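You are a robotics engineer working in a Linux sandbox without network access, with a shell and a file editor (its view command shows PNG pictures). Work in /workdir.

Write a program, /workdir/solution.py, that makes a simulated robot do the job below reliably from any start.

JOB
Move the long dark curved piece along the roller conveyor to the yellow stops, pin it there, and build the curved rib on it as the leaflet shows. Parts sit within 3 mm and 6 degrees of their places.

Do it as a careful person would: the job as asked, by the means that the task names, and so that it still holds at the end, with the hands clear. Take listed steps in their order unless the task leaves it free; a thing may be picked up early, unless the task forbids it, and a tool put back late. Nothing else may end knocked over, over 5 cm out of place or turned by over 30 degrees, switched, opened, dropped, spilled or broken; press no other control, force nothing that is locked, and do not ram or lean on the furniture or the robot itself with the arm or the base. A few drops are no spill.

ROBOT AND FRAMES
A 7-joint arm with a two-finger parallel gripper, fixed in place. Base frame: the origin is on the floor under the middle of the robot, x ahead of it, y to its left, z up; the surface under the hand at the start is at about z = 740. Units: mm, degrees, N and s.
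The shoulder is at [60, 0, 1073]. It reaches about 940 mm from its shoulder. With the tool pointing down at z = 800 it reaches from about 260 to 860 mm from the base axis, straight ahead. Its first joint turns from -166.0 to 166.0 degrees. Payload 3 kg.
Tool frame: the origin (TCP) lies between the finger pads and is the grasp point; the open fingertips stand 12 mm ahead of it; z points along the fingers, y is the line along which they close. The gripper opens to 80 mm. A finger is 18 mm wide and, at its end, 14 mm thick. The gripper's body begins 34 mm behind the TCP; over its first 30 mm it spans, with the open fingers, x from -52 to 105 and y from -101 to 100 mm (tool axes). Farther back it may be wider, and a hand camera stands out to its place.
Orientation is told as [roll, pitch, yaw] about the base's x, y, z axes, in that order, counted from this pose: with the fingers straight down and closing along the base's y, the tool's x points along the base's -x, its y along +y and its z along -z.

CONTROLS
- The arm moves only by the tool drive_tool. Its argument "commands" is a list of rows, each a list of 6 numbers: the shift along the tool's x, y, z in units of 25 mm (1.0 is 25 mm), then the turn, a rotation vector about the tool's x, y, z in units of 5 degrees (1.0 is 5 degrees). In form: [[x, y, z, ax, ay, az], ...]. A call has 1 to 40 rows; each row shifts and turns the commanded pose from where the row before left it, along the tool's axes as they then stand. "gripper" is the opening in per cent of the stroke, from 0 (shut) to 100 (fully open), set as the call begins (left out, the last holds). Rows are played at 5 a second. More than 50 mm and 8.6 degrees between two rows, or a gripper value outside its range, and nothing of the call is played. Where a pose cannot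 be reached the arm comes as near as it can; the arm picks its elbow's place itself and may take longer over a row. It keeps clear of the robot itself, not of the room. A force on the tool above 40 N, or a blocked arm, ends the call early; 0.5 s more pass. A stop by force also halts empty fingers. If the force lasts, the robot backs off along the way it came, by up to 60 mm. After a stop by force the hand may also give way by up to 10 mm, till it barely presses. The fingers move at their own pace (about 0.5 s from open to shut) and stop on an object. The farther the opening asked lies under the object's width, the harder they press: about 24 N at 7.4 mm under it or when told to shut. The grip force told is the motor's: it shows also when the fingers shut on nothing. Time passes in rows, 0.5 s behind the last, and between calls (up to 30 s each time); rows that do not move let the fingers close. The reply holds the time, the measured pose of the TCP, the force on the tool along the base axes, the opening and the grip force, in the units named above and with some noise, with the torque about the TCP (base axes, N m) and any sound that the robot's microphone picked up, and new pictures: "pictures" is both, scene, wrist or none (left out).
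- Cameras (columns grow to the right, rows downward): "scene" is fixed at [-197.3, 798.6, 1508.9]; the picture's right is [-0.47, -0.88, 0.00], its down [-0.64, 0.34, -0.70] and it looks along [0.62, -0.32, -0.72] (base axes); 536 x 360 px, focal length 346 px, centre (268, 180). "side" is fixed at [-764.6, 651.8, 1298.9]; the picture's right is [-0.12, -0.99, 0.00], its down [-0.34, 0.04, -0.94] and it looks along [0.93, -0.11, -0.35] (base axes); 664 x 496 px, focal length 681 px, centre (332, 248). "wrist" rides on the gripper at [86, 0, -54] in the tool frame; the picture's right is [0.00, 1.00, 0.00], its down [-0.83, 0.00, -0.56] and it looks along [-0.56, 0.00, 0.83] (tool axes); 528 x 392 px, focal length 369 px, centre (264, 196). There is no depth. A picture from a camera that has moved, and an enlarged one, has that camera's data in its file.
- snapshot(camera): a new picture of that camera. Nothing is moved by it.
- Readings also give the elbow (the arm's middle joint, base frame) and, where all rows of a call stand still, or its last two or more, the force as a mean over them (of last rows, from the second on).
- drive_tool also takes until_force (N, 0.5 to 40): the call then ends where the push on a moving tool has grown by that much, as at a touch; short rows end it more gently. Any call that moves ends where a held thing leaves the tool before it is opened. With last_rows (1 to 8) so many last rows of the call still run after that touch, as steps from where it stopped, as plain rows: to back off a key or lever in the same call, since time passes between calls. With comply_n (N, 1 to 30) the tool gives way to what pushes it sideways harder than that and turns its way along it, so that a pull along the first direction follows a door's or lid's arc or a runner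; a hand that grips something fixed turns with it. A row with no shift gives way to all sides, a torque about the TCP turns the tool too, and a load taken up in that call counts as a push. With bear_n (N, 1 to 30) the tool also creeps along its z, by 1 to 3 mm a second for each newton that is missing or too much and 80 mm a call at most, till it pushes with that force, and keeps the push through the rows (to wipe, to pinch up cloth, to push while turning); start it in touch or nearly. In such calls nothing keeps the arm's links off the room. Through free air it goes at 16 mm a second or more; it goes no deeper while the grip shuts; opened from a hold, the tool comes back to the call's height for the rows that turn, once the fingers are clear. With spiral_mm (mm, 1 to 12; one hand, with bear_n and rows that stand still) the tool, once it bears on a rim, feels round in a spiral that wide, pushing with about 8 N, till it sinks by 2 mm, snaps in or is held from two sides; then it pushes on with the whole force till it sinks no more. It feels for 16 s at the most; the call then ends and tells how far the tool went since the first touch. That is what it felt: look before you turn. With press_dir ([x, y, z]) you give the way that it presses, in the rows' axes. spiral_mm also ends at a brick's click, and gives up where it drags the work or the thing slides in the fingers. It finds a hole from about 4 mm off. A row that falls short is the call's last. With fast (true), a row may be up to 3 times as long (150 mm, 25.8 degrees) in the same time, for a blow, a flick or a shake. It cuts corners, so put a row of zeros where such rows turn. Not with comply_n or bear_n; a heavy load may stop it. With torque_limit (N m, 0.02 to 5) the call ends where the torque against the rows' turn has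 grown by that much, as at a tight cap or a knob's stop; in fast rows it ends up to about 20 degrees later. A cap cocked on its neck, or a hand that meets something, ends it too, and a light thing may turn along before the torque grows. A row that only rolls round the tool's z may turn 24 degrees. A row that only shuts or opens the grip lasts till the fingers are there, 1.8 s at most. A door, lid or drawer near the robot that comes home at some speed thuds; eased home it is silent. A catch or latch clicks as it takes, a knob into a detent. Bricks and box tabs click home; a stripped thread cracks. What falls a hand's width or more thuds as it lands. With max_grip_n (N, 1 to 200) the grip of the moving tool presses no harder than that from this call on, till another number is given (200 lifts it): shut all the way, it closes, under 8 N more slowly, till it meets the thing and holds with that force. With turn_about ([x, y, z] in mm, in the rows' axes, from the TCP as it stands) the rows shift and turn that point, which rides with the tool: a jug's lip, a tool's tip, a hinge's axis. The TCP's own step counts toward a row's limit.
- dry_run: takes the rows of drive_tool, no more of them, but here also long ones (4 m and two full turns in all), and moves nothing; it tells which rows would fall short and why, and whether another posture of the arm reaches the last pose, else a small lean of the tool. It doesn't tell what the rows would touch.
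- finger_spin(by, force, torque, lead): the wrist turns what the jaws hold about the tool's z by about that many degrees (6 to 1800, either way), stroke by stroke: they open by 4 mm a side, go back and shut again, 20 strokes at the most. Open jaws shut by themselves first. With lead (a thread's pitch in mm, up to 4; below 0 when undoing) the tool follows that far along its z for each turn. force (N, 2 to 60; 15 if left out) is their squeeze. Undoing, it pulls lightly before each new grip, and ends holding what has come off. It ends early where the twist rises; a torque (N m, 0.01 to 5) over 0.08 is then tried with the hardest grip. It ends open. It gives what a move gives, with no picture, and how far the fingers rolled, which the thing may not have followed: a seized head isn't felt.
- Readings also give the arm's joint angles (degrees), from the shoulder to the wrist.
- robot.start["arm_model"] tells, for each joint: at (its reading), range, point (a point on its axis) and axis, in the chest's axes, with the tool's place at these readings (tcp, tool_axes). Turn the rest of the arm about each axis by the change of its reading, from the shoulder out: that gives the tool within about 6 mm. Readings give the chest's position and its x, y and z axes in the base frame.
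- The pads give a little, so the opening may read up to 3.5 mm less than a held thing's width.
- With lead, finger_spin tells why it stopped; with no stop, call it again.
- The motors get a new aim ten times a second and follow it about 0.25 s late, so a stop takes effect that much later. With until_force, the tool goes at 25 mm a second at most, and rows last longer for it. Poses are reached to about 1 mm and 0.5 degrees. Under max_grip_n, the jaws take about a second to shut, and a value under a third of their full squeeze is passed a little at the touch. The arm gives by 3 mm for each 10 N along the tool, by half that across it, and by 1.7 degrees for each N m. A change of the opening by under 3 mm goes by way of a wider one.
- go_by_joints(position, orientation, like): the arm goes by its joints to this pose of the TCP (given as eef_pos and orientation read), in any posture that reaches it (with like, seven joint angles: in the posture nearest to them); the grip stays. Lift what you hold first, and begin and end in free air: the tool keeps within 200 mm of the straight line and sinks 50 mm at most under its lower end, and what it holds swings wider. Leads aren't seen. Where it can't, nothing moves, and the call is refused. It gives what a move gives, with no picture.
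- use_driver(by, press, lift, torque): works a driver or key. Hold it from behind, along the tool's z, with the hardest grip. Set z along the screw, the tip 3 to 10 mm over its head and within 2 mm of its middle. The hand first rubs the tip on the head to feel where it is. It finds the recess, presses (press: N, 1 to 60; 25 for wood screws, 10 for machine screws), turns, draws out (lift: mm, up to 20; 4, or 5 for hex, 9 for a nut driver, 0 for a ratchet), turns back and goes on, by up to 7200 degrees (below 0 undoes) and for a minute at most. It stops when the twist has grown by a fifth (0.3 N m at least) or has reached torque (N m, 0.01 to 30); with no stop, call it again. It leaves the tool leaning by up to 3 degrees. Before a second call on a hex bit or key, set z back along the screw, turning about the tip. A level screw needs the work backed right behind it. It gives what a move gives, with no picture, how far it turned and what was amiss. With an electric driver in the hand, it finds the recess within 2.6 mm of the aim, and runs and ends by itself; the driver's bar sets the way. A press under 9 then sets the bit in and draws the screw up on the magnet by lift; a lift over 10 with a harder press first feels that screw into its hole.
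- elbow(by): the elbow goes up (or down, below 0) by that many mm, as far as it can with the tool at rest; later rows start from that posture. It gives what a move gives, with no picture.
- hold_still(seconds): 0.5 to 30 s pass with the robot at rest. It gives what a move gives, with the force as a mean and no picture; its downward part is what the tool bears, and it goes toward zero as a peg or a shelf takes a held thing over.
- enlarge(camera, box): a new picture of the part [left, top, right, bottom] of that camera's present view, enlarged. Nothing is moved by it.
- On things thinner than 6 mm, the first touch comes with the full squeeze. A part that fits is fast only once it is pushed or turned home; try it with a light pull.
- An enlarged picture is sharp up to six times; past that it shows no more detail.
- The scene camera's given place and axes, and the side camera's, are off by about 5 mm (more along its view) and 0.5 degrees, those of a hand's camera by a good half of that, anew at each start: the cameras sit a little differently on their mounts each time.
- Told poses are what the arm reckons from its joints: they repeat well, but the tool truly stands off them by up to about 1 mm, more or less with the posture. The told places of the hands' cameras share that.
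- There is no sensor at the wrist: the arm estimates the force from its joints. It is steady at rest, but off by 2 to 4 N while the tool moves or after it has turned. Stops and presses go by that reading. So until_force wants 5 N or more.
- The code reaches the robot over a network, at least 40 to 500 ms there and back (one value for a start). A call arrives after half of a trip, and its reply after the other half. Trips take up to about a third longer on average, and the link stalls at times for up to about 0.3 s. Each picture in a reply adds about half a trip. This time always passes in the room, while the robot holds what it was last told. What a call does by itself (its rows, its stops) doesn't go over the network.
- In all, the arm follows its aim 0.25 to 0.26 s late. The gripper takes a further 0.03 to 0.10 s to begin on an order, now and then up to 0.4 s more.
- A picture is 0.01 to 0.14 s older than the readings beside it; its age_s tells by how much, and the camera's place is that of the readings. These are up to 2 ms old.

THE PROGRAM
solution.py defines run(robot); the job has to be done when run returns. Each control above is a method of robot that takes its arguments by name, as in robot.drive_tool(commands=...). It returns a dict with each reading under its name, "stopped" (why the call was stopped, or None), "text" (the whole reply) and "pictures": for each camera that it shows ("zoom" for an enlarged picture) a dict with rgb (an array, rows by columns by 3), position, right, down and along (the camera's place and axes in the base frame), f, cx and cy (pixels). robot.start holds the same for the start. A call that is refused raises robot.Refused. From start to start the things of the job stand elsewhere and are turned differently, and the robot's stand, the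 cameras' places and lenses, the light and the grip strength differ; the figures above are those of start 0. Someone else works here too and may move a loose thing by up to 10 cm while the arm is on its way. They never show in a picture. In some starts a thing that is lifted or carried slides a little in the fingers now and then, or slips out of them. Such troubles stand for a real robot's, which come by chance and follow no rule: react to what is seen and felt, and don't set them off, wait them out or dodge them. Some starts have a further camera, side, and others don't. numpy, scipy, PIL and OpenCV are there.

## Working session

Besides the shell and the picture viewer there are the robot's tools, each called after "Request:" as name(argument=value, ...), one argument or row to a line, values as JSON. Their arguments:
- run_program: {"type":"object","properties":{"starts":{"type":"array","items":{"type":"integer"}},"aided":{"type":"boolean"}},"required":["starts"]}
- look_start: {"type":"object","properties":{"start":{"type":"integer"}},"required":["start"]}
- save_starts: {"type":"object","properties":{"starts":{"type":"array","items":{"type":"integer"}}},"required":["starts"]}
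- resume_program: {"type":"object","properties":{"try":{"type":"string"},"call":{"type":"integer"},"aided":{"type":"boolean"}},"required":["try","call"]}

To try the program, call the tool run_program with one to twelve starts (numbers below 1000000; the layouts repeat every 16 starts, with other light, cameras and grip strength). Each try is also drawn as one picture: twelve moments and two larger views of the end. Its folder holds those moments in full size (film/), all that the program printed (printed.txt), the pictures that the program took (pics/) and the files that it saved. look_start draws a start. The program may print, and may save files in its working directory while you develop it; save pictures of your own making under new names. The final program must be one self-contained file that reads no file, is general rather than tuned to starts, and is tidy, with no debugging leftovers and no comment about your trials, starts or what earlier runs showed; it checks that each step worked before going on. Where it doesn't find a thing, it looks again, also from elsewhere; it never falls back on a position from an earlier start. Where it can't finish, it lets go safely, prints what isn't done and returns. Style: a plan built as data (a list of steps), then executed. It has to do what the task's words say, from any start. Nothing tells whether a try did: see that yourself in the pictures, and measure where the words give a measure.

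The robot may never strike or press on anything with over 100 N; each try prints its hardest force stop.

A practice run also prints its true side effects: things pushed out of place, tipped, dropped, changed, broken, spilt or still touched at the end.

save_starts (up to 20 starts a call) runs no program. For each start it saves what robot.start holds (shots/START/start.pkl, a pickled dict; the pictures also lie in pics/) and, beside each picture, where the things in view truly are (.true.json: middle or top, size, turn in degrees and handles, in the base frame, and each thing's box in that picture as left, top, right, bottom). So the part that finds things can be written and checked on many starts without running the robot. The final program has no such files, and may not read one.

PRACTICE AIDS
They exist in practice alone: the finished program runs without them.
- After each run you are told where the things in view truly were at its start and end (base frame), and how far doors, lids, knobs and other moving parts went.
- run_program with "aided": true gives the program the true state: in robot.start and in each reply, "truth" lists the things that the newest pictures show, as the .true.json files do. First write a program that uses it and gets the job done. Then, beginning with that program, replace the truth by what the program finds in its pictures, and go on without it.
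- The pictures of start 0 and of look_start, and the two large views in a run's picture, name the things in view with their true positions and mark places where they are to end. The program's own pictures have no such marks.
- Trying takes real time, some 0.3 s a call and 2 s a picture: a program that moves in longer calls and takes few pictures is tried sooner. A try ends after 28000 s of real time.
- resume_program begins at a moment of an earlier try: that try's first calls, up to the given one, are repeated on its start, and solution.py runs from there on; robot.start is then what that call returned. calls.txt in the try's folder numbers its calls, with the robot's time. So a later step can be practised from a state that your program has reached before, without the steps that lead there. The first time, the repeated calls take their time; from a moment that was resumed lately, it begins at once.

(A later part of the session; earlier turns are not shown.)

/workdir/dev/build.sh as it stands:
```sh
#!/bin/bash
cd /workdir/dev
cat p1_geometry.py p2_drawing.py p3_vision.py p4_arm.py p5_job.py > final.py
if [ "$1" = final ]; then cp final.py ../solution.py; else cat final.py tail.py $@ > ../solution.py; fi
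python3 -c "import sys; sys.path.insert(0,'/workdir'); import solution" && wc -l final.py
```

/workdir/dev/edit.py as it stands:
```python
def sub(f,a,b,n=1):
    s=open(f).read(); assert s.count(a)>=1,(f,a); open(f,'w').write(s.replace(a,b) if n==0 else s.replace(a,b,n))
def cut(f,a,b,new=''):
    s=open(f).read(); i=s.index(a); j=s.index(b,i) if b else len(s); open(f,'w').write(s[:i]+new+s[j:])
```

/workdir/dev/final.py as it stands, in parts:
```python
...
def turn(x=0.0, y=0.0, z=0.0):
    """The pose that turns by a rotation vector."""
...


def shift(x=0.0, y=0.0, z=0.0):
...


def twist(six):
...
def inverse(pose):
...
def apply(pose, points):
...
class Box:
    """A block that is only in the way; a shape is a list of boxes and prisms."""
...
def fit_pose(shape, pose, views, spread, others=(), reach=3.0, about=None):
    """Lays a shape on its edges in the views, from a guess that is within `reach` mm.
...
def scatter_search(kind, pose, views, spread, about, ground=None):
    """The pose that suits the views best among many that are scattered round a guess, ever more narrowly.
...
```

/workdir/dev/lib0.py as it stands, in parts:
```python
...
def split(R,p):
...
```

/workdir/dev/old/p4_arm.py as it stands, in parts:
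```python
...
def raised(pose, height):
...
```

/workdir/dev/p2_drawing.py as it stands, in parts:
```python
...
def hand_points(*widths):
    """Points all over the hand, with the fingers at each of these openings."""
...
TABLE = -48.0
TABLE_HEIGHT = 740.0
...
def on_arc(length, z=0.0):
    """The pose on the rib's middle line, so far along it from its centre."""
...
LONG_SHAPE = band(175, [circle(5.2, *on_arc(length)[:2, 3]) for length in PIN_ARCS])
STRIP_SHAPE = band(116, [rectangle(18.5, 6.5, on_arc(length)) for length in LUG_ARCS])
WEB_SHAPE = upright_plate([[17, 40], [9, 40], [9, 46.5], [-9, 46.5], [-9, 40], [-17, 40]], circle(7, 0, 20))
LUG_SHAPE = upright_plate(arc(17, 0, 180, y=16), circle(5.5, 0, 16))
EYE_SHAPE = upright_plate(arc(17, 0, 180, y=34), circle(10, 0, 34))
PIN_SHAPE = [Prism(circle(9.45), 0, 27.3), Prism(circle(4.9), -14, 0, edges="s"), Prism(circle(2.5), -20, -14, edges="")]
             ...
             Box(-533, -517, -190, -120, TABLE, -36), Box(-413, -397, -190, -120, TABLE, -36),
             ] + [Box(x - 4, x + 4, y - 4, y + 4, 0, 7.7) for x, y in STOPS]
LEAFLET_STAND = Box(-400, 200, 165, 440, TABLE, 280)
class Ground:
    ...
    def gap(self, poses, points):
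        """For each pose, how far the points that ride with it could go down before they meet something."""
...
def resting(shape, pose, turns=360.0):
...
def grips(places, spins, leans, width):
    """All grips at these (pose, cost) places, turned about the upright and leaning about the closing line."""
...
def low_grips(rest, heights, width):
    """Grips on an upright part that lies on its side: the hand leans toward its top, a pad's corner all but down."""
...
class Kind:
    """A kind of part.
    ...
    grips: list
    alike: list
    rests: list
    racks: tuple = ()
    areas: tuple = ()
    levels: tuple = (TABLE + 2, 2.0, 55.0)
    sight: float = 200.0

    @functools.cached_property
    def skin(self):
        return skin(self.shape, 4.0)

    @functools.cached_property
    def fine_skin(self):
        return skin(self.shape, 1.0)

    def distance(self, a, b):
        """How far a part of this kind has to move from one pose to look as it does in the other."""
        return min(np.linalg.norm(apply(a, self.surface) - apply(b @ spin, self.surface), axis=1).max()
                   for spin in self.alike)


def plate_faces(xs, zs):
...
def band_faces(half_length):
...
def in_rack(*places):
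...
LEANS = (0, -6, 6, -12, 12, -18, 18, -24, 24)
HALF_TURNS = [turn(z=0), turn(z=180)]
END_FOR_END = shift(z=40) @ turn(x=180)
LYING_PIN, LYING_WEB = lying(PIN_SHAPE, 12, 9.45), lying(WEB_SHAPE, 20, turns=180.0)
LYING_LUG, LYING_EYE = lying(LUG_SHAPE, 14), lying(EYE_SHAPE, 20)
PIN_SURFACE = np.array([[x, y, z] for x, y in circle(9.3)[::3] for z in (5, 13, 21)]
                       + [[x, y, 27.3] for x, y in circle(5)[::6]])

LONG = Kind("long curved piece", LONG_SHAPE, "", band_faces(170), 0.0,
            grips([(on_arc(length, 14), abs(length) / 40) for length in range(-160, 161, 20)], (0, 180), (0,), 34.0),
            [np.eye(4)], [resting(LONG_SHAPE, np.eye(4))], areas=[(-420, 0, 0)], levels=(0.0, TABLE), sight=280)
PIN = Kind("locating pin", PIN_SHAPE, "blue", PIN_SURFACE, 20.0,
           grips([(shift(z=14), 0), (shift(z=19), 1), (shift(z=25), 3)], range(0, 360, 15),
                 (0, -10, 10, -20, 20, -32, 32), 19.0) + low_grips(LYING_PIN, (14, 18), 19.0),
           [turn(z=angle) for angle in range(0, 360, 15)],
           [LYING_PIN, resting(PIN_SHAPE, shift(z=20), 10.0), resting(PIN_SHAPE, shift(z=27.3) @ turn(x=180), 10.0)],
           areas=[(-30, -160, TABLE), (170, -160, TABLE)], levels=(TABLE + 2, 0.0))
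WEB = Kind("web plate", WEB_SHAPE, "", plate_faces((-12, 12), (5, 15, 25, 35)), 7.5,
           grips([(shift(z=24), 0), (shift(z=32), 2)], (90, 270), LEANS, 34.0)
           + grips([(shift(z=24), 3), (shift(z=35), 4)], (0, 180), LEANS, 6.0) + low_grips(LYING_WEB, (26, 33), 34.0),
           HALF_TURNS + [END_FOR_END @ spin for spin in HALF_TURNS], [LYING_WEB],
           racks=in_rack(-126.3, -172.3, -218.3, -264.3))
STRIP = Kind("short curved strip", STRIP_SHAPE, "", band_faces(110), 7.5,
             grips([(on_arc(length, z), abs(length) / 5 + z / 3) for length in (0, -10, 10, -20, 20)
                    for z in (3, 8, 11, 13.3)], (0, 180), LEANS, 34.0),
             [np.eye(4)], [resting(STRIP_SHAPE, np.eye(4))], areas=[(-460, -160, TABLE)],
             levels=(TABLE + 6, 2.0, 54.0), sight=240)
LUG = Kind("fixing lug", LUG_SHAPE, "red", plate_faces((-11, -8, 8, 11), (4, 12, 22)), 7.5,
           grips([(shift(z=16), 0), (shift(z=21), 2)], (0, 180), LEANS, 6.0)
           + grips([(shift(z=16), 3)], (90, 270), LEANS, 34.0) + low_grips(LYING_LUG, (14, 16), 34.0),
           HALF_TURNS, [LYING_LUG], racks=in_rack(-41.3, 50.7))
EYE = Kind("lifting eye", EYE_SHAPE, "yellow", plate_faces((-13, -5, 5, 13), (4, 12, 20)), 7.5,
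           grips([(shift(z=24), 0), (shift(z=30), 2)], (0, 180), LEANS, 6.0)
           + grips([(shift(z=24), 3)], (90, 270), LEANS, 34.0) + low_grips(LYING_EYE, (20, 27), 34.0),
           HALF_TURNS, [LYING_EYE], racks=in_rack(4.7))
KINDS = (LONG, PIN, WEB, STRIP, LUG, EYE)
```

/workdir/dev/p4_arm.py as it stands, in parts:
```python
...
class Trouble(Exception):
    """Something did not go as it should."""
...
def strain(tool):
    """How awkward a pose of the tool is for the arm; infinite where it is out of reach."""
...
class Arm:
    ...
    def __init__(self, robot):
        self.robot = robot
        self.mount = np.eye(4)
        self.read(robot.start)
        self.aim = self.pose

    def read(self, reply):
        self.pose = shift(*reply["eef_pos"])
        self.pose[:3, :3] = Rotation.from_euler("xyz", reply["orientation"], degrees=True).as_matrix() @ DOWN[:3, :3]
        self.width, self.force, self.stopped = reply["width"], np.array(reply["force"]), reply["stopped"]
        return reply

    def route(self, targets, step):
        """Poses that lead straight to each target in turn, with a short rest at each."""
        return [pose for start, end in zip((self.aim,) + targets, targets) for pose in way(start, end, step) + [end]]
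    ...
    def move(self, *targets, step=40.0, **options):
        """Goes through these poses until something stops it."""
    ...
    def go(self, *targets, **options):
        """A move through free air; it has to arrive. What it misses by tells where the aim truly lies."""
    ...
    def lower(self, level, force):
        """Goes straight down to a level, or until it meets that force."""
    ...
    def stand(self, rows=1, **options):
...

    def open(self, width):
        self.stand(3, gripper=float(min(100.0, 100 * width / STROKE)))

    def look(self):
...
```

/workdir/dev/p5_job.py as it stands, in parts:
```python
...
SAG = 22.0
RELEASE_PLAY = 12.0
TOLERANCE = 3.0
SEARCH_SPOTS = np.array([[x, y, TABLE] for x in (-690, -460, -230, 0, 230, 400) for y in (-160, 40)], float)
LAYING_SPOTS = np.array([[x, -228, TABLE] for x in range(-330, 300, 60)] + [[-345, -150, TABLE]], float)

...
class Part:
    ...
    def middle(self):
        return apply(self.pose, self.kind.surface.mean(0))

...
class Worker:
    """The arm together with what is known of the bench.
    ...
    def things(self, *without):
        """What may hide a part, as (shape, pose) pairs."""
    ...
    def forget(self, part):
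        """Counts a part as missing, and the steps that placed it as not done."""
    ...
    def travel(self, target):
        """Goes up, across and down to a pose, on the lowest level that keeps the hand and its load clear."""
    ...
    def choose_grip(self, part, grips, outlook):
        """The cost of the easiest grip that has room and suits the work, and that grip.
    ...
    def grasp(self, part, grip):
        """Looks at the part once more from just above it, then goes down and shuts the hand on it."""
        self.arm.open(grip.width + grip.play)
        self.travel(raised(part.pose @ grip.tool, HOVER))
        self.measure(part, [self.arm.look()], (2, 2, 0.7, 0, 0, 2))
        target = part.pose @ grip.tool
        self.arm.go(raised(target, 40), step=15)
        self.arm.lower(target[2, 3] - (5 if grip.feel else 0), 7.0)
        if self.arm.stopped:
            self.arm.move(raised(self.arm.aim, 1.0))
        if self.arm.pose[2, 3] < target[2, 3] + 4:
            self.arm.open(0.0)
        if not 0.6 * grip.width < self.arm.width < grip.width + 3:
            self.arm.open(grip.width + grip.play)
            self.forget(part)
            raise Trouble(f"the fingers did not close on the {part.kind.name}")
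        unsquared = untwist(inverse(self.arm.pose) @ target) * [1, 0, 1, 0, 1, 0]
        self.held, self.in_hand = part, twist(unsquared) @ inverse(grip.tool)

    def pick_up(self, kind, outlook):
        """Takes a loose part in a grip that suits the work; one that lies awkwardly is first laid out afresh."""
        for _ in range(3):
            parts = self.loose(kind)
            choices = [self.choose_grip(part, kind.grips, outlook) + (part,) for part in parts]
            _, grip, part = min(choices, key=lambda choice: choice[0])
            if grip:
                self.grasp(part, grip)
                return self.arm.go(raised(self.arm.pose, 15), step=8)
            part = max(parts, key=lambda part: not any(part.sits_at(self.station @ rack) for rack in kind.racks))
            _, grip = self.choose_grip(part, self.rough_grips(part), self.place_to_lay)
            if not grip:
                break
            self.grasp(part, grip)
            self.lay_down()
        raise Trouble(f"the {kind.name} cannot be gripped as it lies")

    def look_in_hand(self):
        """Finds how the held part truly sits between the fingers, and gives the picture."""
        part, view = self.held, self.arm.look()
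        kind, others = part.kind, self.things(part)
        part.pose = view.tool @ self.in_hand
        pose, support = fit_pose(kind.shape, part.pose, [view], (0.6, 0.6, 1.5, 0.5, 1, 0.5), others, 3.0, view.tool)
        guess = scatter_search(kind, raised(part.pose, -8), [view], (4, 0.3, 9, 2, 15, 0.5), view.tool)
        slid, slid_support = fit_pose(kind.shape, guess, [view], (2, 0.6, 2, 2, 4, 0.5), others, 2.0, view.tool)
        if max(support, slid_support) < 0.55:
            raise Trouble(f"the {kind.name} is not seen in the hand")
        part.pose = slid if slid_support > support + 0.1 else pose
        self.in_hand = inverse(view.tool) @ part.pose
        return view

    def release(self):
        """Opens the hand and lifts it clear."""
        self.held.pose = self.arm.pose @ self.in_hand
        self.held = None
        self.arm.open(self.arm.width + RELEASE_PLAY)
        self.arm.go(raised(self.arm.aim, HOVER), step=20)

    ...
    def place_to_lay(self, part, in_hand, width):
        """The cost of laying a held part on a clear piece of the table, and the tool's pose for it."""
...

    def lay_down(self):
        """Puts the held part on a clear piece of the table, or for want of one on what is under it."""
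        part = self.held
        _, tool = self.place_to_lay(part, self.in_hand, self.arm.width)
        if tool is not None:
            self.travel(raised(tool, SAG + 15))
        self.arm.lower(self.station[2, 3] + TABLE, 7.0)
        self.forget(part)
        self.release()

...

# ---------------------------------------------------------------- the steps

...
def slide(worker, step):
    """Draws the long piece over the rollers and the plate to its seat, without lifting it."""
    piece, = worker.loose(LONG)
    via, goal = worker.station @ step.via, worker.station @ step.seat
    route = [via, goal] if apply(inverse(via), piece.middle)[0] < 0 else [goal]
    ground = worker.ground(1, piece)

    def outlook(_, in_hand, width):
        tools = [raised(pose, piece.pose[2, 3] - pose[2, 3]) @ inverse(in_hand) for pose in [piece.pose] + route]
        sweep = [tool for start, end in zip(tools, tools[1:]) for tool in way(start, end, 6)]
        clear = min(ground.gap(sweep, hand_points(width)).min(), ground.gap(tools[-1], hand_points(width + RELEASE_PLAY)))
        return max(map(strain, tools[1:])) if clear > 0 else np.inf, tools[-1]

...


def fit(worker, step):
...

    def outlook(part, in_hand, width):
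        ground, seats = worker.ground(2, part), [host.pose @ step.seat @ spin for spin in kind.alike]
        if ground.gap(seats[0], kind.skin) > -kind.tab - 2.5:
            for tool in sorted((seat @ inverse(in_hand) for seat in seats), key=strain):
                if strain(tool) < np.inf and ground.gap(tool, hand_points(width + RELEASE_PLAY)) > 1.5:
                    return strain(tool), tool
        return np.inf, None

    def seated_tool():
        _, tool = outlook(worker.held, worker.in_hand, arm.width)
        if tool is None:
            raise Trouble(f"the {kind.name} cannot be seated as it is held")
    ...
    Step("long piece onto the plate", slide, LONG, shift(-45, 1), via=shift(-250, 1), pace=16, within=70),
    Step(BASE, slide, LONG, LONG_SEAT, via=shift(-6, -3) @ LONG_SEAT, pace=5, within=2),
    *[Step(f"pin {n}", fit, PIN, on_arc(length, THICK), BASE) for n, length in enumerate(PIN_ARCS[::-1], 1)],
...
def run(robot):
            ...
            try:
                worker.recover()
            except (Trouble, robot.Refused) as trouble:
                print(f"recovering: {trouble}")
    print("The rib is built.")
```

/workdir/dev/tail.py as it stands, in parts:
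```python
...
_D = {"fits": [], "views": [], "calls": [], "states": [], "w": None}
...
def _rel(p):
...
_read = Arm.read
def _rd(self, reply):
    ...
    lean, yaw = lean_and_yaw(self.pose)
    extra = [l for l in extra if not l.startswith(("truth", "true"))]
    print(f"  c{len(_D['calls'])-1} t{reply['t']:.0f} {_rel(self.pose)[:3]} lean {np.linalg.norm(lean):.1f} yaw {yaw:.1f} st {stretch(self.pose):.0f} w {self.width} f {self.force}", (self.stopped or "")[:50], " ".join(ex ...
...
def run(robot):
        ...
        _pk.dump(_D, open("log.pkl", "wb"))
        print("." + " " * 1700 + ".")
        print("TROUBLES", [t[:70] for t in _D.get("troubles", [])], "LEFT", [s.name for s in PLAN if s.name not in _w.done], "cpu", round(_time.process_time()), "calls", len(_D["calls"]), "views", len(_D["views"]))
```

```bash
cd /workdir/dev; python3 - <<'E'
from edit import *
f='p2_drawing.py'
cut(f,'LONG = Kind(','KINDS = ','''LONG = Kind("long curved piece", LONG_SHAPE, "", band_faces(170), 0.0,
            grips([(on_arc(length, 14), abs(length) / 40) for length in range(-160, 161, 20)], (0, 180), (0,), 34.0),
            [np.eye(4)], [resting(LONG_SHAPE, np.eye(4))], areas=[(-420, 0, 0)], levels=(0.0, TABLE), sight=280)
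PIN = Kind("locating pin", PIN_SHAPE, "blue", PIN_SURFACE, 20.0,
           grips([(shift(z=14), 0), (shift(z=19), 1), (shift(z=25), 3)], (0,), (0, -10, 10, -20, 20, -32, 32), 19.0)
           + low_grips(LYING_PIN, (14, 18), 19.0),
           [turn(z=angle) for angle in range(0, 360, 15)],
           [LYING_PIN, resting(PIN_SHAPE, shift(z=20), 10.0), resting(PIN_SHAPE, shift(z=27.3) @ turn(x=180), 10.0)],
           areas=[(-30, -160, TABLE), (170, -160, TABLE)], levels=(TABLE + 2, 0.0))
WEB = Kind("web plate", WEB_SHAPE, "", plate_faces((-12, 12), (5, 15, 25, 35)), 7.5,
           grips([(shift(z=24), 0), (shift(z=32), 2)], (90,), LEANS, 34.0)
           + grips([(shift(z=24), 3), (shift(z=35), 4)], (0,), LEANS, 6.0) + low_grips(LYING_WEB, (26, 33), 34.0),
           HALF_TURNS + [END_FOR_END @ spin for spin in HALF_TURNS], [LYING_WEB],
           racks=in_rack(-126.3, -172.3, -218.3, -264.3))
STRIP = Kind("short curved strip", STRIP_SHAPE, "", band_faces(110), 7.5,
             grips([(on_arc(length, z), abs(length) / 5 + z / 3) for length in (0, -10, 10, -20, 20)
                    for z in (3, 8, 11, 13.3)], (0, 180), LEANS, 34.0),
             [np.eye(4)], [resting(STRIP_SHAPE, np.eye(4))], areas=[(-460, -160, TABLE)],
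             levels=(TABLE + 6, 2.0, 54.0), sight=240)
LUG = Kind("fixing lug", LUG_SHAPE, "red", plate_faces((-11, -8, 8, 11), (4, 12, 22)), 7.5,
           grips([(shift(z=16), 0), (shift(z=21), 1)], (0,), LEANS, 6.0)
           + grips([(shift(z=16), 3)], (90,), LEANS, 34.0) + low_grips(LYING_LUG, (14, 16), 34.0),
           HALF_TURNS, [LYING_LUG], racks=in_rack(-41.3, 50.7))
EYE = Kind("lifting eye", EYE_SHAPE, "yellow", plate_faces((-13, -5, 5, 13), (4, 12, 20)), 7.5,
           grips([(shift(z=24), 0), (shift(z=30), 1)], (0,), LEANS, 6.0)
           + grips([(shift(z=24), 3)], (90,), LEANS, 34.0) + low_grips(LYING_EYE, (20, 27), 34.0),
           HALF_TURNS, [LYING_EYE], racks=in_rack(4.7))
''')
sub(f,'''    def distance(self, a, b):''','''    @functools.cached_property
    def centre(self):
        return self.skin.mean(0)

    @functools.cached_property
    def all_grips(self):
        return [replace(grip, tool=spin @ grip.tool) for grip in self.grips for spin in self.alike]

    def distance(self, a, b):''')
sub(f,'Box(x - 4, x + 4, y - 4, y + 4, 0, 7.7)','Box(x - 5, x + 5, y - 5, y + 5, 0, 7.7)')
f='p4_arm.py'
sub(f,'''        self.mount = np.eye(4)
        self.read''','''        self.mount = np.eye(4)
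        self.loaded = False
        self.read''')
sub(f,'''reply["stopped"]
        return reply''','''reply["stopped"]
        if self.loaded and self.width < 2:
            self.loaded, self.aim = False, self.pose
            raise Trouble("the part has slipped out of the hand")
        return reply''')
sub(f,'''    def open(self, width):
''','''    def open(self, width):
        self.loaded = False
''')
f='p5_job.py'
sub(f,'self.kind.surface.mean(0)','self.kind.centre')
sub(f,'self.choose_grip(part, kind.grips, outlook)','self.choose_grip(part, kind.all_grips, outlook)')
sub(f,'''        self.held, self.in_hand = part, twist(unsquared) @ inverse(grip.tool)
''','''        self.held, self.in_hand, self.arm.loaded = part, twist(unsquared) @ inverse(grip.tool), True
''')
cut(f,'        part, view = self.held, self.arm.look()','    def release','''        part, view = self.held, self.arm.look()
        fits = []
        for spread, doubt in SLIDES:
            guess = view.tool @ self.in_hand
            if doubt:
                guess = scatter_search(part.kind, raised(guess, -8), [view], spread, view.tool)
            pose, support = fit_pose(part.kind.shape, guess, [view], np.clip(spread, 0.5, 2), self.things(part), 3.0,
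                                     view.tool)
            fits.append((support - doubt, pose))
        support, part.pose = max(fits, key=lambda pair: pair[0])
        if support < 0.5:
            raise Trouble(f"the {part.kind.name} is not seen in the hand")
        self.in_hand = inverse(view.tool) @ part.pose
        return view

''')
sub(f,'SEARCH_SPOTS = ','''# How a part may have shifted in the fingers (along and about the tool's axes), and how far that is doubted.
SLIDES = [((0.6, 0.6, 1.5, 0.5, 1, 0.5), 0.0), ((4, 0.3, 9, 0.5, 1, 0.5), 0.07), ((4, 0.3, 9, 8, 15, 0.5), 0.14)]
SEARCH_SPOTS = ''')
cut(f,'    def lay_down(self):','# ---------------------------------------------------------------- the steps','''    def lay_down(self, right_here=False):
        """Puts the held part on a clear piece of the table, or for want of one on what is under it."""
        part = self.held
        _, tool = self.place_to_lay(part, self.in_hand, self.arm.width)
        if tool is not None and not right_here:
            self.travel(raised(tool, SAG + 15))
        self.arm.lower(self.station[2, 3] + TABLE, 7.0)
        self.forget(part)
        self.release()

    def clear_hand(self, right_here):
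        """Lifts the hand off the work and empties it; a part that it has lost counts as missing."""
        if self.held and not self.arm.loaded:
            part, self.held = self.held, None
            x, y, _ = (part.middle + self.arm.pose[:3, 3]) / 2
            part.pose = shift(x, y, self.station[2, 3] + TABLE)
            self.forget(part)
        if self.arm.pose[2, 3] < TABLE_HEIGHT + 150:
            self.arm.move(raised(self.arm.pose, 30), step=10)
        if self.held:
            self.lay_down(right_here)

    def recover(self):
        """Leaves the hand empty and clear after a trouble."""
        for right_here in (False, False, True, True):
            try:
                return self.clear_hand(right_here)
            except (Trouble, self.arm.robot.Refused) as trouble:
                print(f"clearing the hand: {trouble}")


''')
sub(f,'''            try:
                worker.recover()
            except (Trouble, robot.Refused) as trouble:
                print(f"recovering: {trouble}")
''','''            worker.recover()
''')
sub(f,'''    def outlook(part, in_hand, width):
        ground, seats = worker.ground(2, part), [host.pose @ step.seat @ spin for spin in kind.alike]
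        if ground.gap(seats[0], kind.skin) > -kind.tab - 2.5:
            for tool in sorted((seat @ inverse(in_hand) for seat in seats), key=strain):
                if strain(tool) < np.inf and ground.gap(tool, hand_points(width + RELEASE_PLAY)) > 1.5:
                    return strain(tool), tool
        return np.inf, None

    def seated_tool():
        _, tool = outlook(worker.held, worker.in_hand, arm.width)
''','''    def outlook(part, in_hand, width, margin=2):
        ground, seats = worker.ground(margin, part), [host.pose @ step.seat @ spin for spin in kind.alike]
        if ground.gap(seats[0], kind.skin) > -kind.tab - 2.5:
            for tool in sorted((seat @ inverse(in_hand) for seat in seats), key=strain):
                if strain(tool) < np.inf and ground.gap(tool, hand_points(width, width + RELEASE_PLAY)) > margin - 0.5:
                    return strain(tool), tool
        return np.inf, None

    def seated_tool():
        _, tool = outlook(worker.held, worker.in_hand, arm.width, margin=0)
''')
sub(f,'''    route = [via, goal] if apply(inverse(via), piece.middle)[0] < 0 else [goal]
    ground = worker.ground(1, piece)
''','''    route = ([via] if apply(inverse(via), piece.middle)[0] < 0 else []) + [goal @ NUDGE]
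    ground = worker.ground(3, piece)
''')
sub(f,'TOLERANCE = 3.0\n','TOLERANCE = 3.0\nNUDGE = shift(x=0.8)\n')
sub(f,'pace=5, within=2)','pace=5, within=2.5)')
E
grep -n "strain\b" p5_job.py | head -20; ./build.sh
```

```text
85:                if strain(tool) < np.inf and stretch(tool) < 695 and ground.gap(tool, hand_points(STROKE)) > 20:
183:        for cost, grip in sorted(((grip.cost + strain(part.pose @ grip.tool), grip) for grip in grips),
297:                cost = strain(tool) + excess / 10 + np.linalg.norm(tool[:3, 3] - part.middle) / 300
371:        return max(map(strain, tools[1:])) if clear > 0 else np.inf, tools[-1]
398:            for tool in sorted((seat @ inverse(in_hand) for seat in seats), key=strain):
399:                if strain(tool) < np.inf and ground.gap(tool, hand_points(width, width + RELEASE_PLAY)) > margin - 0.5:
400:                    return strain(tool), tool
1366 final.py
```

```bash
cd /workdir/dev; python3 res.py 019_start10 'lug 1'; cat > x_stop.py <<'E'

def _stop_after(self, *a, **k):
    for _ in range(2):
        r = self.arm.stand(3, pictures="both")
    print("TRUTH", [(t["name"], _rel(shift(*t["centre"]))[:3].round().tolist(), t["tilt"]) for t in r["truth"] if "lug" in t["name"] or "eye" in t["name"]])
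    raise SystemError("stop")
Worker.recover = _stop_after
E
./build.sh x_res.py x_stop.py; sed -n '238,242p' ../runs/019_start10/calls.txt | cut -c1-200; grep -n "== lug 1" -A3 ../runs/019_start10/printed.txt | head -4 | cut -c1-150
```

```text
call 239
1366 final.py
238 515.9 s drive_tool
239 516.9 s drive_tool
240 517.6 s dry_run
241 518.1 s dry_run
242 519.9 s drive_tool
339:== lug 1 (call 239, cpu 64)
340-   GRASP fixing lug at [  50.7 -159.5  -37.3   -0.    -0.    90. ] grip [ 0.  0. 21.  0. -0.  0.] w 6.0 cost 2.0 play 14.0 feel False
341-  c217 t520 [ -1.04  26.55 101.11] lean 0.2 yaw 97.7 st 702 w 19.8 f [-0.8 -2.1 -1. ]  
342-  c218 t523 [  50.42 -159.39   33.61] lean 0.1 yaw 14.2 st 530 w 19.8 f [ 0.5 -1.8  3.4]  
```

Request:
resume_program(
  try="019_start10",
  call=239,
  aided=true,
)

```text
start 10: the program ran to its end; ended at 540 s after 12 calls; force stops 0; side effects: none; picture: runs/020_start10/film.png
truly, at the start (base frame, mm): long dark curved piece middle [363.0, 766.0, 792.0], turned -45.0 degrees; short curved strip middle [206.0, 706.0, 756.0], turned -54.0 degrees; web plate middle [369.0, 537.0, 771.0], turned 45.0 degrees; web plate middle [401.0, 504.0, 771.0], turned 45.0 degrees; web plate middle [434.0, 472.0, 771.0], turned 45.0 degrees; web plate middle [466.0, 439.0, 771.0], turned 45.0 degrees; fixing lug middle [526.0, 379.0, 764.0], turned 45.0 degrees; lifting eye middle [559.0, 346.0, 773.0], turned 45.0 degrees; fixing lug middle [591.0, 314.0, 764.0], turned 45.0 degrees; locating pin middle [515.0, 297.0, 764.0], turned -111.0 degrees; locating pin middle [696.0, 155.0, 764.0], turned -85.0 degrees
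truly, at the end (base frame, mm): long dark curved piece middle [675.0, 470.0, 792.0], turned -45.0 degrees; short curved strip middle [681.0, 477.0, 840.0], turned -45.0 degrees; web plate middle [747.0, 407.0, 816.0], turned 33.0 degrees; web plate middle [708.0, 458.0, 816.0], turned 41.0 degrees; web plate middle [663.0, 503.0, 816.0], turned 49.0 degrees; web plate middle [612.0, 541.0, 816.0], turned 58.0 degrees; fixing lug middle [526.0, 379.0, 764.0], turned 45.0 degrees; lifting eye middle [559.0, 346.0, 773.0], turned 45.0 degrees; fixing lug middle [621.0, 371.0, 743.0], turned 121.0 degrees; locating pin middle [776.0, 355.0, 800.0], turned -116.0 degrees; locating pin middle [559.0, 570.0, 800.0], turned 23.0 degrees; conveyor roller middle [520.0, 626.0, 776.0], turned to 1510.9 degrees (shut 0.0, open 360.0); conveyor roller middle [492.0, 654.0, 776.0], turned to 1129.9 degrees (shut 0.0, open 360.0); conveyor roller middle [463.0, 682.0, 776.0], turned to 1011.6 degrees (shut 0.0, open 360.0); conveyor roller middle [435.0, 711.0, 776.0], turned to 864.0 degrees (shut 0.0, open 360.0)
truly, parts that move: conveyor roller turns from 0 (shut) to 360 (open) degrees: 0 at the start, 0 to 1510.9 on the way, 1510.9 at the end; conveyor roller turns from 0 (shut) to 360 (open) degrees: 0 at the start, -1.2 to 1129.9 on the way, 1129.9 at the end; conveyor roller turns from 0 (shut) to 360 (open) degrees: 0 at the start, -0.9 to 1011.6 on the way, 1011.6 at the end; conveyor roller turns from 0 (shut) to 360 (open) degrees: 0 at the start, 0 to 1510.9 on the way, 1510.9 at the end; conveyor roller turns from 0 (shut) to 360 (open) degrees: -0 at the start, -1.4 to 864 on the way, 864 at the end; conveyor roller turns from 0 (shut) to 360 (open) degrees: -0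 at the start, -0.5 to 817.6 on the way, 817.6 at the end; conveyor roller turns from 0 (shut) to 360 (open) degrees: -0 at the start, -0 to 756.8 on the way, 756.8 at the end; conveyor roller turns from 0 (shut) to 360 (open) degrees: -0.4 at the start, -0.4 to 603.4 on the way, 603.4 at the end
read(self.robot.drive_tool(commands=self.rows(leg), **options))
  File "solution.py", line 1392, in _rd
    r = _read(self, reply); _D["ncalls"] += 1
  File "solution.py", line 808, in read
    raise Trouble("the part has slipped out of the hand")
<run_path>.Trouble: the part has slipped out of the hand

During handling of the above exception, another exception occurred:

Traceback (most recent call last):
  File "solution.py", line 1449, in run
    _run(robot)
    ~~~~^^^^^^^
  File "solution.py", line 1365, in run
    worker.recover()
    ~~~~~~~~~~~~~~^^
  File "solution.py", line 1471, in _stop_after
    raise SystemError("stop")
SystemError: stop

.                                                                                                                                                                                                                                                                                                                                                                                                                                                                                                                                                                                                                                                                                                                                                                                                                                                                                                                                                                                                                                                                                                                                                                                                                                                                                                                                                                                                                                                                                                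                                                                                                                                                                                                                                                                    .
TROUBLES ['lug 1: the part has slipped out of the hand'] LEFT ['lug 1', 'lug 2', 'lifting eye', 'check the rib'] cpu 1 calls 10 views 2
```

```bash
cd /workdir/dev; ls ../runs | tail -4; sed 's/  */ /g' ../runs/020_start10/printed.txt | cut -c1-170 | head -18; tail -12 ../solution.py | cut -c1-160
```

```text
019_start5
019_start6
019_start9
020_start10
 c0 t517 [685.2 482. 888.6] lean 0.2 yaw 97.7 st 702 w 45.8 f [-0.1 -2.3 -1.5] 
== lug 1 (call 239, cpu 1)
 GRASP fixing lug at [ 50.7 -159.5 -37.3 0. -0. 90. ] grip [ 0. 0. 21. 0. -0. 0.] w 6.0 cost 1.0 play 14.0 feel False
 c1 t520 [ -0.97 26.48 101.01] lean 0.1 yaw 97.7 st 701 w 19.8 f [-0.6 -2. -1.1] 
 c2 t523 [ 49.36 -159.88 33.41] lean 0.2 yaw 13.9 st 529 w 19.8 f [ 1.2 -1.2 3.8] 
 c3 t524 [ 49.5 -159.88 33.31] lean 0.2 yaw 14.1 st 529 w 19.8 f [ 0.1 -1.6 2.7] 
 fit#0 LUG_SHAPE v[1] sup 0.85 at [ 51.12 -158.42 -37.43 -0. 0. 90.01] moved [ 1.06 0.47 -0.13 -0. -0. 0.01]
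 c4 t526 [ 50.85 -158.4 23.21] lean 0.2 yaw 14.1 st 531 w 19.8 f [-0.2 -3. 2. ] 
 c5 t531 [ 50.71 -159.1 -16.59] lean 0.2 yaw 14.2 st 536 w 19.8 f [ 1.3 -0.1 1.9] 
 c6 t533 [ 50.92 -159.17 -16.59] lean 0.2 yaw 14.2 st 536 w 5.6 f [2. 1.5 2.9] 
 c7 t534 [ 49.93 -160.31 -2.49] lean 0.2 yaw 14.1 st 533 w 5.6 f [ 1. -0.8 -0.2] 
!! trouble: the part has slipped out of the hand
lug 1: the part has slipped out of the hand
 c8 t538 [ 51.19 -138.53 108.61] lean 0.1 yaw 23.5 st 549 w 0.0 f [ 0.4 -1. 1.3] 
 c9 t540 [ 51.19 -138.53 108.61] lean 0.1 yaw 23.5 st 549 w 0.0 f [ 0.5 -0.4 1.4] 
TRUTH [('fixing lug', [-41.0, -159.0, -24.0], 0), ('lifting eye', [6.0, -159.0, -15.0], 0), ('fixing lug', [32.0, -97.0, -45.0], 90)]
Traceback (most recent call last):
 File "solution.py", line 1361, in run
    _D["ncalls"]=238
Worker.__init__=_wi1

def _stop_after(self, *a, **k):
    for _ in range(2):
        r = self.arm.stand(3, pictures="both")
    print("TRUTH", [(t["name"], _rel(shift(*t["centre"]))[:3].round().tolist(), t["tilt"]) for t in r["truth"] if "lug" in t["name"] or "eye" in t["name"]])
    raise SystemError("stop")
Worker.recover = _stop_after
```

```bash
cd /workdir/dev; python3 - <<'E'
from edit import *
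sub('tail.py','''    r = _read(self, reply); _D["ncalls"] += 1
''','''    _D["ncalls"] += 1
    try: r = _read(self, reply)
    except Trouble:
        _D["calls"].append({k: v for k, v in reply.items() if k != "pictures"})
        print(f"  c{len(_D['calls'])-1} t{reply['t']:.0f} {_rel(self.pose)[:3]} SLIPPED", (self.stopped or "")[:20]); raise
''')
sub('tail.py','" " * 1700','" " * 2300')
sub('tail.py','"true"))]','"true", "stops so", "joints allow"))]')
E
./build.sh x_res.py
```

```text
1366 final.py
```

Request:
resume_program(
  try="019_start10",
  call=239,
  aided=true,
)

```text
start 10: the program ran to its end; ended at 631 s after 52 calls; force stops 0; side effects: none; picture: runs/021_start10/film.png
truly, at the start (base frame, mm): long dark curved piece middle [363.0, 766.0, 792.0], turned -45.0 degrees; short curved strip middle [206.0, 706.0, 756.0], turned -54.0 degrees; web plate middle [369.0, 537.0, 771.0], turned 45.0 degrees; web plate middle [401.0, 504.0, 771.0], turned 45.0 degrees; web plate middle [434.0, 472.0, 771.0], turned 45.0 degrees; web plate middle [466.0, 439.0, 771.0], turned 45.0 degrees; fixing lug middle [526.0, 379.0, 764.0], turned 45.0 degrees; lifting eye middle [559.0, 346.0, 773.0], turned 45.0 degrees; fixing lug middle [591.0, 314.0, 764.0], turned 45.0 degrees; locating pin middle [515.0, 297.0, 764.0], turned -111.0 degrees; locating pin middle [696.0, 155.0, 764.0], turned -85.0 degrees
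truly, at the end (base frame, mm): long dark curved piece middle [675.0, 470.0, 792.0], turned -45.0 degrees; short curved strip middle [681.0, 477.0, 840.0], turned -45.0 degrees; web plate middle [747.0, 407.0, 816.0], turned 33.0 degrees; web plate middle [708.0, 458.0, 816.0], turned 41.0 degrees; web plate middle [663.0, 503.0, 816.0], turned 49.0 degrees; web plate middle [612.0, 541.0, 816.0], turned 57.0 degrees; fixing lug middle [638.0, 524.0, 857.0], turned 143.0 degrees; lifting eye middle [687.0, 482.0, 866.0], turned 135.0 degrees; fixing lug middle [729.0, 433.0, 857.0], turned 127.0 degrees; locating pin middle [776.0, 355.0, 800.0], turned -116.0 degrees; locating pin middle [559.0, 570.0, 800.0], turned 23.0 degrees; conveyor roller middle [520.0, 626.0, 776.0], turned to 1510.9 degrees (shut 0.0, open 360.0); conveyor roller middle [492.0, 654.0, 776.0], turned to 1129.9 degrees (shut 0.0, open 360.0); curved rib leaflet middle [780.0, 754.0, 873.0], turned -45.0 degrees; conveyor roller middle [463.0, 682.0, 776.0], turned to 1011.6 degrees (shut 0.0, open 360.0)
truly, parts that move: conveyor roller turns from 0 (shut) to 360 (open) degrees: 1510.9 at the start, 1510.9 to 1510.9 on the way, 1510.9 at the end; conveyor roller turns from 0 (shut) to 360 (open) degrees: 1129.9 at the start, 1129.9 to 1129.9 on the way, 1129.9 at the end; conveyor roller turns from 0 (shut) to 360 (open) degrees: 1011.6 at the start, 1011.6 to 1011.6 on the way, 1011.6 at the end; conveyor roller turns from 0 (shut) to 360 (open) degrees: 864 at the start, 864 to 864 on the way, 864 at the end; conveyor roller turns from 0 (shut) to 360 (open) degrees: 817.6 at the start, 817.6 to 817.6 on the way, 817.6 at the end
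-0.13]
   fit#28 EYE_SHAPE v[10, 11, 12] sup 0.89 at [-0.52 27.77 55.73  0.16 -0.01  0.67] moved [ 0.36  0.65 -0.47  0.11 -0.12  0.4 ]
The rib is built.
.                                                                                                                                                                                                                                                                                                                                                                                                                                                                                                                                                                                                                                                                                                                                                                                                                                                                                                                                                                                                                                                                                                                                                                                                                                                                                                                                                                                                                                                                                                                                                                                                                                                                                                                                                                                                                                                                                                                                                                                                                                                                                                                                                                                                                                                                                                                                      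                                                      .
TROUBLES [] LEFT [] cpu 7 calls 49 views 13
```

```bash
cd /workdir/dev; cat > x_drop.py <<'E'

# development only: let go of the part somewhere on its way
_DROP = dict(p=0.55, seen=set(), rng=None)
_travel = Worker.travel
def _tr(self, target):
    import os
    rng = _DROP["rng"] = _DROP["rng"] or np.random.default_rng(int.from_bytes(os.urandom(4), "little"))
    if not self.held or id(self.held) in _DROP["seen"]:
        return _travel(self, target)
    _DROP["seen"].add(id(self.held))
    if rng.random() > _DROP["p"]:
        return _travel(self, target)
    arm, got = self.arm, []
    arm.go = lambda *t, **k: got.append(t)
    try: _travel(self, target)
    finally: del arm.go
    poses = arm.route(got[0], 10.0)
    rise = sum(1 for p in poses if np.linalg.norm(p[:2, 3] - poses[0][:2, 3]) < 1)
    k = int(rng.integers(1, rise + 3)) if rng.random() < 0.6 else int(rng.integers(rise, len(poses)))
    k = min(k, len(poses) - 1)
    arm.go(*([poses[rise - 1]] if k >= rise else []), poses[k], step=30.0)
    print("   FORCED DROP", self.held.kind.name, _rel(arm.pose)[:3])
    _D.setdefault("drops", []).append((self.held.kind.name, _rel(arm.pose)[:3].round().tolist(), len(_D["calls"])))
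    arm.stand(2, gripper=min(100.0, (arm.width + 14) / 0.8))
    arm.stand(3, gripper=0.0)
    arm.stand(3, gripper=0.0)
    print("   (still held)")
    return _travel(self, target)
Worker.travel = _tr
E
python3 - <<'E'
from edit import *
sub('tail.py','''print("TROUBLES", [t[:70] for t in _D.get("troubles", [])],''','''print("SLIPS", [t.split(":")[0] for t in _D.get("troubles", []) if "slipped" in t], "TROUBLES", [t[:70] for t in _D.get("troubles", []) if "slipped" not in t],''')
E
./build.sh x_drop.py
```

```text
1366 final.py
```

Request:
run_program(
  starts=[1,2,3,4,7,8,9,11],
  aided=true,
)

```text
start 1: the program ran to its end; ended at 1645 s after 590 calls; force stops 0; side effects: none; picture: runs/022_start1/film.png
truly, at the start (base frame, mm): long dark curved piece middle [398.0, 589.0, 792.0], turned -45.0 degrees; short curved strip middle [224.0, 459.0, 744.0], turned -50.0 degrees; web plate middle [404.0, 360.0, 771.0], turned 45.0 degrees; web plate middle [436.0, 327.0, 771.0], turned 45.0 degrees; web plate middle [469.0, 295.0, 771.0], turned 45.0 degrees; web plate middle [501.0, 262.0, 771.0], turned 45.0 degrees; fixing lug middle [561.0, 202.0, 764.0], turned 45.0 degrees; lifting eye middle [594.0, 170.0, 773.0], turned 45.0 degrees; fixing lug middle [627.0, 137.0, 764.0], turned 45.0 degrees; locating pin middle [617.0, 268.0, 768.0], turned -90.0 degrees; locating pin middle [675.0, 82.0, 767.0], turned 14.0 degrees
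truly, at the end (base frame, mm): long dark curved piece middle [711.0, 293.0, 792.0], turned -45.0 degrees; short curved strip middle [224.0, 459.0, 744.0], turned -50.0 degrees; web plate middle [404.0, 360.0, 771.0], turned 45.0 degrees; web plate middle [436.0, 327.0, 771.0], turned 45.0 degrees; web plate middle [469.0, 295.0, 771.0], turned 45.0 degrees; web plate middle [501.0, 262.0, 771.0], turned 45.0 degrees; fixing lug middle [561.0, 202.0, 764.0], turned 45.0 degrees; lifting eye middle [594.0, 170.0, 773.0], turned 45.0 degrees; fixing lug middle [627.0, 137.0, 764.0], turned 45.0 degrees; locating pin middle [811.0, 177.0, 800.0], turned -95.0 degrees; locating pin middle [595.0, 394.0, 800.0], turned 37.0 degrees
truly, parts that move: conveyor roller turns from 0 (shut) to 360 (open) degrees: 0 at the start, 0 to 1551.2 on the way, 1551.2 at the end; conveyor roller turns from 0 (shut) to 360 (open) degrees: 0 at the start, -0.5 to 405 on the way, 405 at the end; conveyor roller turns from 0 (shut) to 360 (open) degrees: 0 at the start, -0.2 to 285.9 on the way, 285.9 at the end; conveyor roller turns from 0 (shut) to 360 (open) degrees: 0 at the start, 0 to 1551.2 on the way, 1551.2 at the end; conveyor roller turns from 0 (shut) to 360 (open) degrees: -0 at the start, -0.6 to 365.1 on the way, 365.1 at the end; conveyor roller turns from 0 (shut) to 360 (open) degrees: -0 at the start, -0.5 to 649.4 on the way, 649.4 at the end; conveyor roller turns from 0 (shut) to 360 (open) degrees: -0 at the start, -0.3 to 641.7 on the way, 641.7 at the end; conveyor roller turns from 0 (shut) to 360 (open) degrees: -0.4 at the start, -0.4 to 574.9 on the way, 574.9 at the end
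                                                                                                                                                                                                                                                                                                                                                                                                                                                                                                                                                                                                                                                                                                                                                                                                                                                                                                                                                                                                                                                                                                                                                                                                                                                                                                                                                                                                                                                                                                                                                                                                                                                                                                                                                                                                                                                                                                                                                                                                                                                                                                                                                                                                                      .
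SLIPS ['web 1'] TROUBLES ['web 1: a web plate is nowhere to be seen', 'web 1: a web plate is nowhere to be seen', 'web 1: a web plate is nowhere to be seen', 'web 1: a web plate is nowhere to be seen'] LEFT ['web 1', 'web 2', 'web 3', 'web 4', 'check the pins and webs', 'short strip', 'lug 1', 'lug 2', 'lifting eye', 'check the rib'] cpu 388 calls 580 views 274

start 2: the program ran to its end; ended at 1070 s after 429 calls; force stops 0; side effects: none; picture: runs/022_start2/film.png
truly, at the start (base frame, mm): long dark curved piece middle [292.0, 695.0, 792.0], turned -45.0 degrees; short curved strip middle [149.0, 591.0, 756.0], turned -42.0 degrees; web plate middle [298.0, 466.0, 771.0], turned 45.0 degrees; web plate middle [330.0, 433.0, 771.0], turned 45.0 degrees; web plate middle [363.0, 401.0, 771.0], turned 45.0 degrees; web plate middle [395.0, 368.0, 771.0], turned 45.0 degrees; fixing lug middle [455.0, 308.0, 764.0], turned 45.0 degrees; lifting eye middle [488.0, 276.0, 773.0], turned 45.0 degrees; fixing lug middle [520.0, 243.0, 764.0], turned 45.0 degrees; locating pin middle [348.0, 301.0, 764.0], turned 148.0 degrees; locating pin middle [462.0, 368.0, 764.0], turned -176.0 degrees; conveyor roller middle [449.0, 555.0, 776.0], turned to 0.0 degrees (shut 0.0, open 360.0); conveyor roller middle [421.0, 583.0, 776.0], turned to 0.0 degrees (shut 0.0, open 360.0); conveyor roller middle [393.0, 612.0, 776.0], turned to 0.0 degrees (shut 0.0, open 360.0); conveyor roller middle [364.0, 640.0, 776.0], turned to -0.0 degrees (shut 0.0, open 360.0); conveyor roller middle [336.0, 668.0, 776.0], turned to -0.0 degrees (shut 0.0, open 360.0)
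truly, at the end (base frame, mm): long dark curved piece middle [605.0, 399.0, 792.0], turned -45.0 degrees; short curved strip middle [149.0, 591.0, 756.0], turned -42.0 degrees; web plate middle [677.0, 335.0, 816.0], turned 33.0 degrees; web plate middle [240.0, 420.0, 743.0], turned -3.0 degrees; web plate middle [356.0, 407.0, 772.0], turned 45.0 degrees; web plate middle [404.0, 369.0, 778.0], turned 45.0 degrees; fixing lug middle [455.0, 308.0, 764.0], turned 45.0 degrees; lifting eye middle [488.0, 276.0, 773.0], turned 45.0 degrees; fixing lug middle [520.0, 243.0, 764.0], turned 45.0 degrees; locating pin middle [489.0, 500.0, 800.0], turned 152.0 degrees; locating pin middle [705.0, 283.0, 800.0], turned 157.0 degrees; conveyor roller middle [166.0, 838.0, 776.0], turned to 0.0 degrees (shut 0.0, open 360.0); conveyor roller middle [195.0, 810.0, 776.0], turned to 72.2 degrees (shut 0.0, open 360.0); conveyor roller middle [223.0, 781.0, 776.0], turned to 206.5 degrees (shut 0.0, open 360.0); conveyor roller middle [251.0, 753.0, 776.0], turned to 346.5 degrees (shut 0.0, open 360.0); conveyor roller middle [279.0, 725.0, 776.0], turned to 554.5 degrees (shut 0.0, open 360.0)
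truly, parts that move: conveyor roller turns from 0 (shut) to 360 (open) degrees: 0 at the start, 0 to 1308.5 on the way, 1308.5 at the end; conveyor roller turns from 0 (shut) to 360 (open) degrees: 0 at the start, -0.4 to 580.8 on the way, 580.8 at the end; conveyor roller turns from 0 (shut) to 360 (open) degrees: 0 at the start, -0.2 to 652.9 on the way, 652.9 at the end; conveyor roller turns from 0 (shut) to 360 (open) degrees: -0 at the start, -0.3 to 764.2 on the way, 764.2 at the end; conveyor roller turns from 0 (shut) to 360 (open) degrees: -0 at the start, -0.5 to 775.5 on the way, 775.5 at the end; conveyor roller turns from 0 (shut) to 360 (open) degrees: 0 at the start, 0 to 1308.5 on the way, 1308.5 at the end; conveyor roller turns from 0 (shut) to 360 (open) degrees: -0 at the start, -0.5 to 725.3 on the way, 725.3 at the end; conveyor roller turns from 0 (shut) to 360 (open) degrees: -0.4 at the start, -0.4 to 554.5 on the way, 554.5 at the end
                                                                                                                                                                                                                                                                                                                                                                                                                                                                                                                                                                                                                                                                                                                                                                                                                                                                                                                                                                                                                                                                                                                                                                                                                                                                                                                                                                                                                                                                             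                                                                                                                                                                                                                                                                                                                                                                                                                                                                                                                                                                                                                                                                                                                                                    .
SLIPS ['pin 1', 'web 1', 'web 2', 'web 2', 'web 2'] TROUBLES ['web 1: a web plate is nowhere to be seen', 'web 2: the web plate is not where it should be', 'web 2: a web plate is nowhere to be seen'] LEFT ['web 2', 'web 3', 'web 4', 'check the pins and webs', 'short strip', 'lug 1', 'lug 2', 'lifting eye', 'check the rib'] cpu 212 calls 406 views 164

start 3: the program ran to its end; ended at 1051 s after 448 calls; force stops 0; side effects: none; picture: runs/022_start3/film.png
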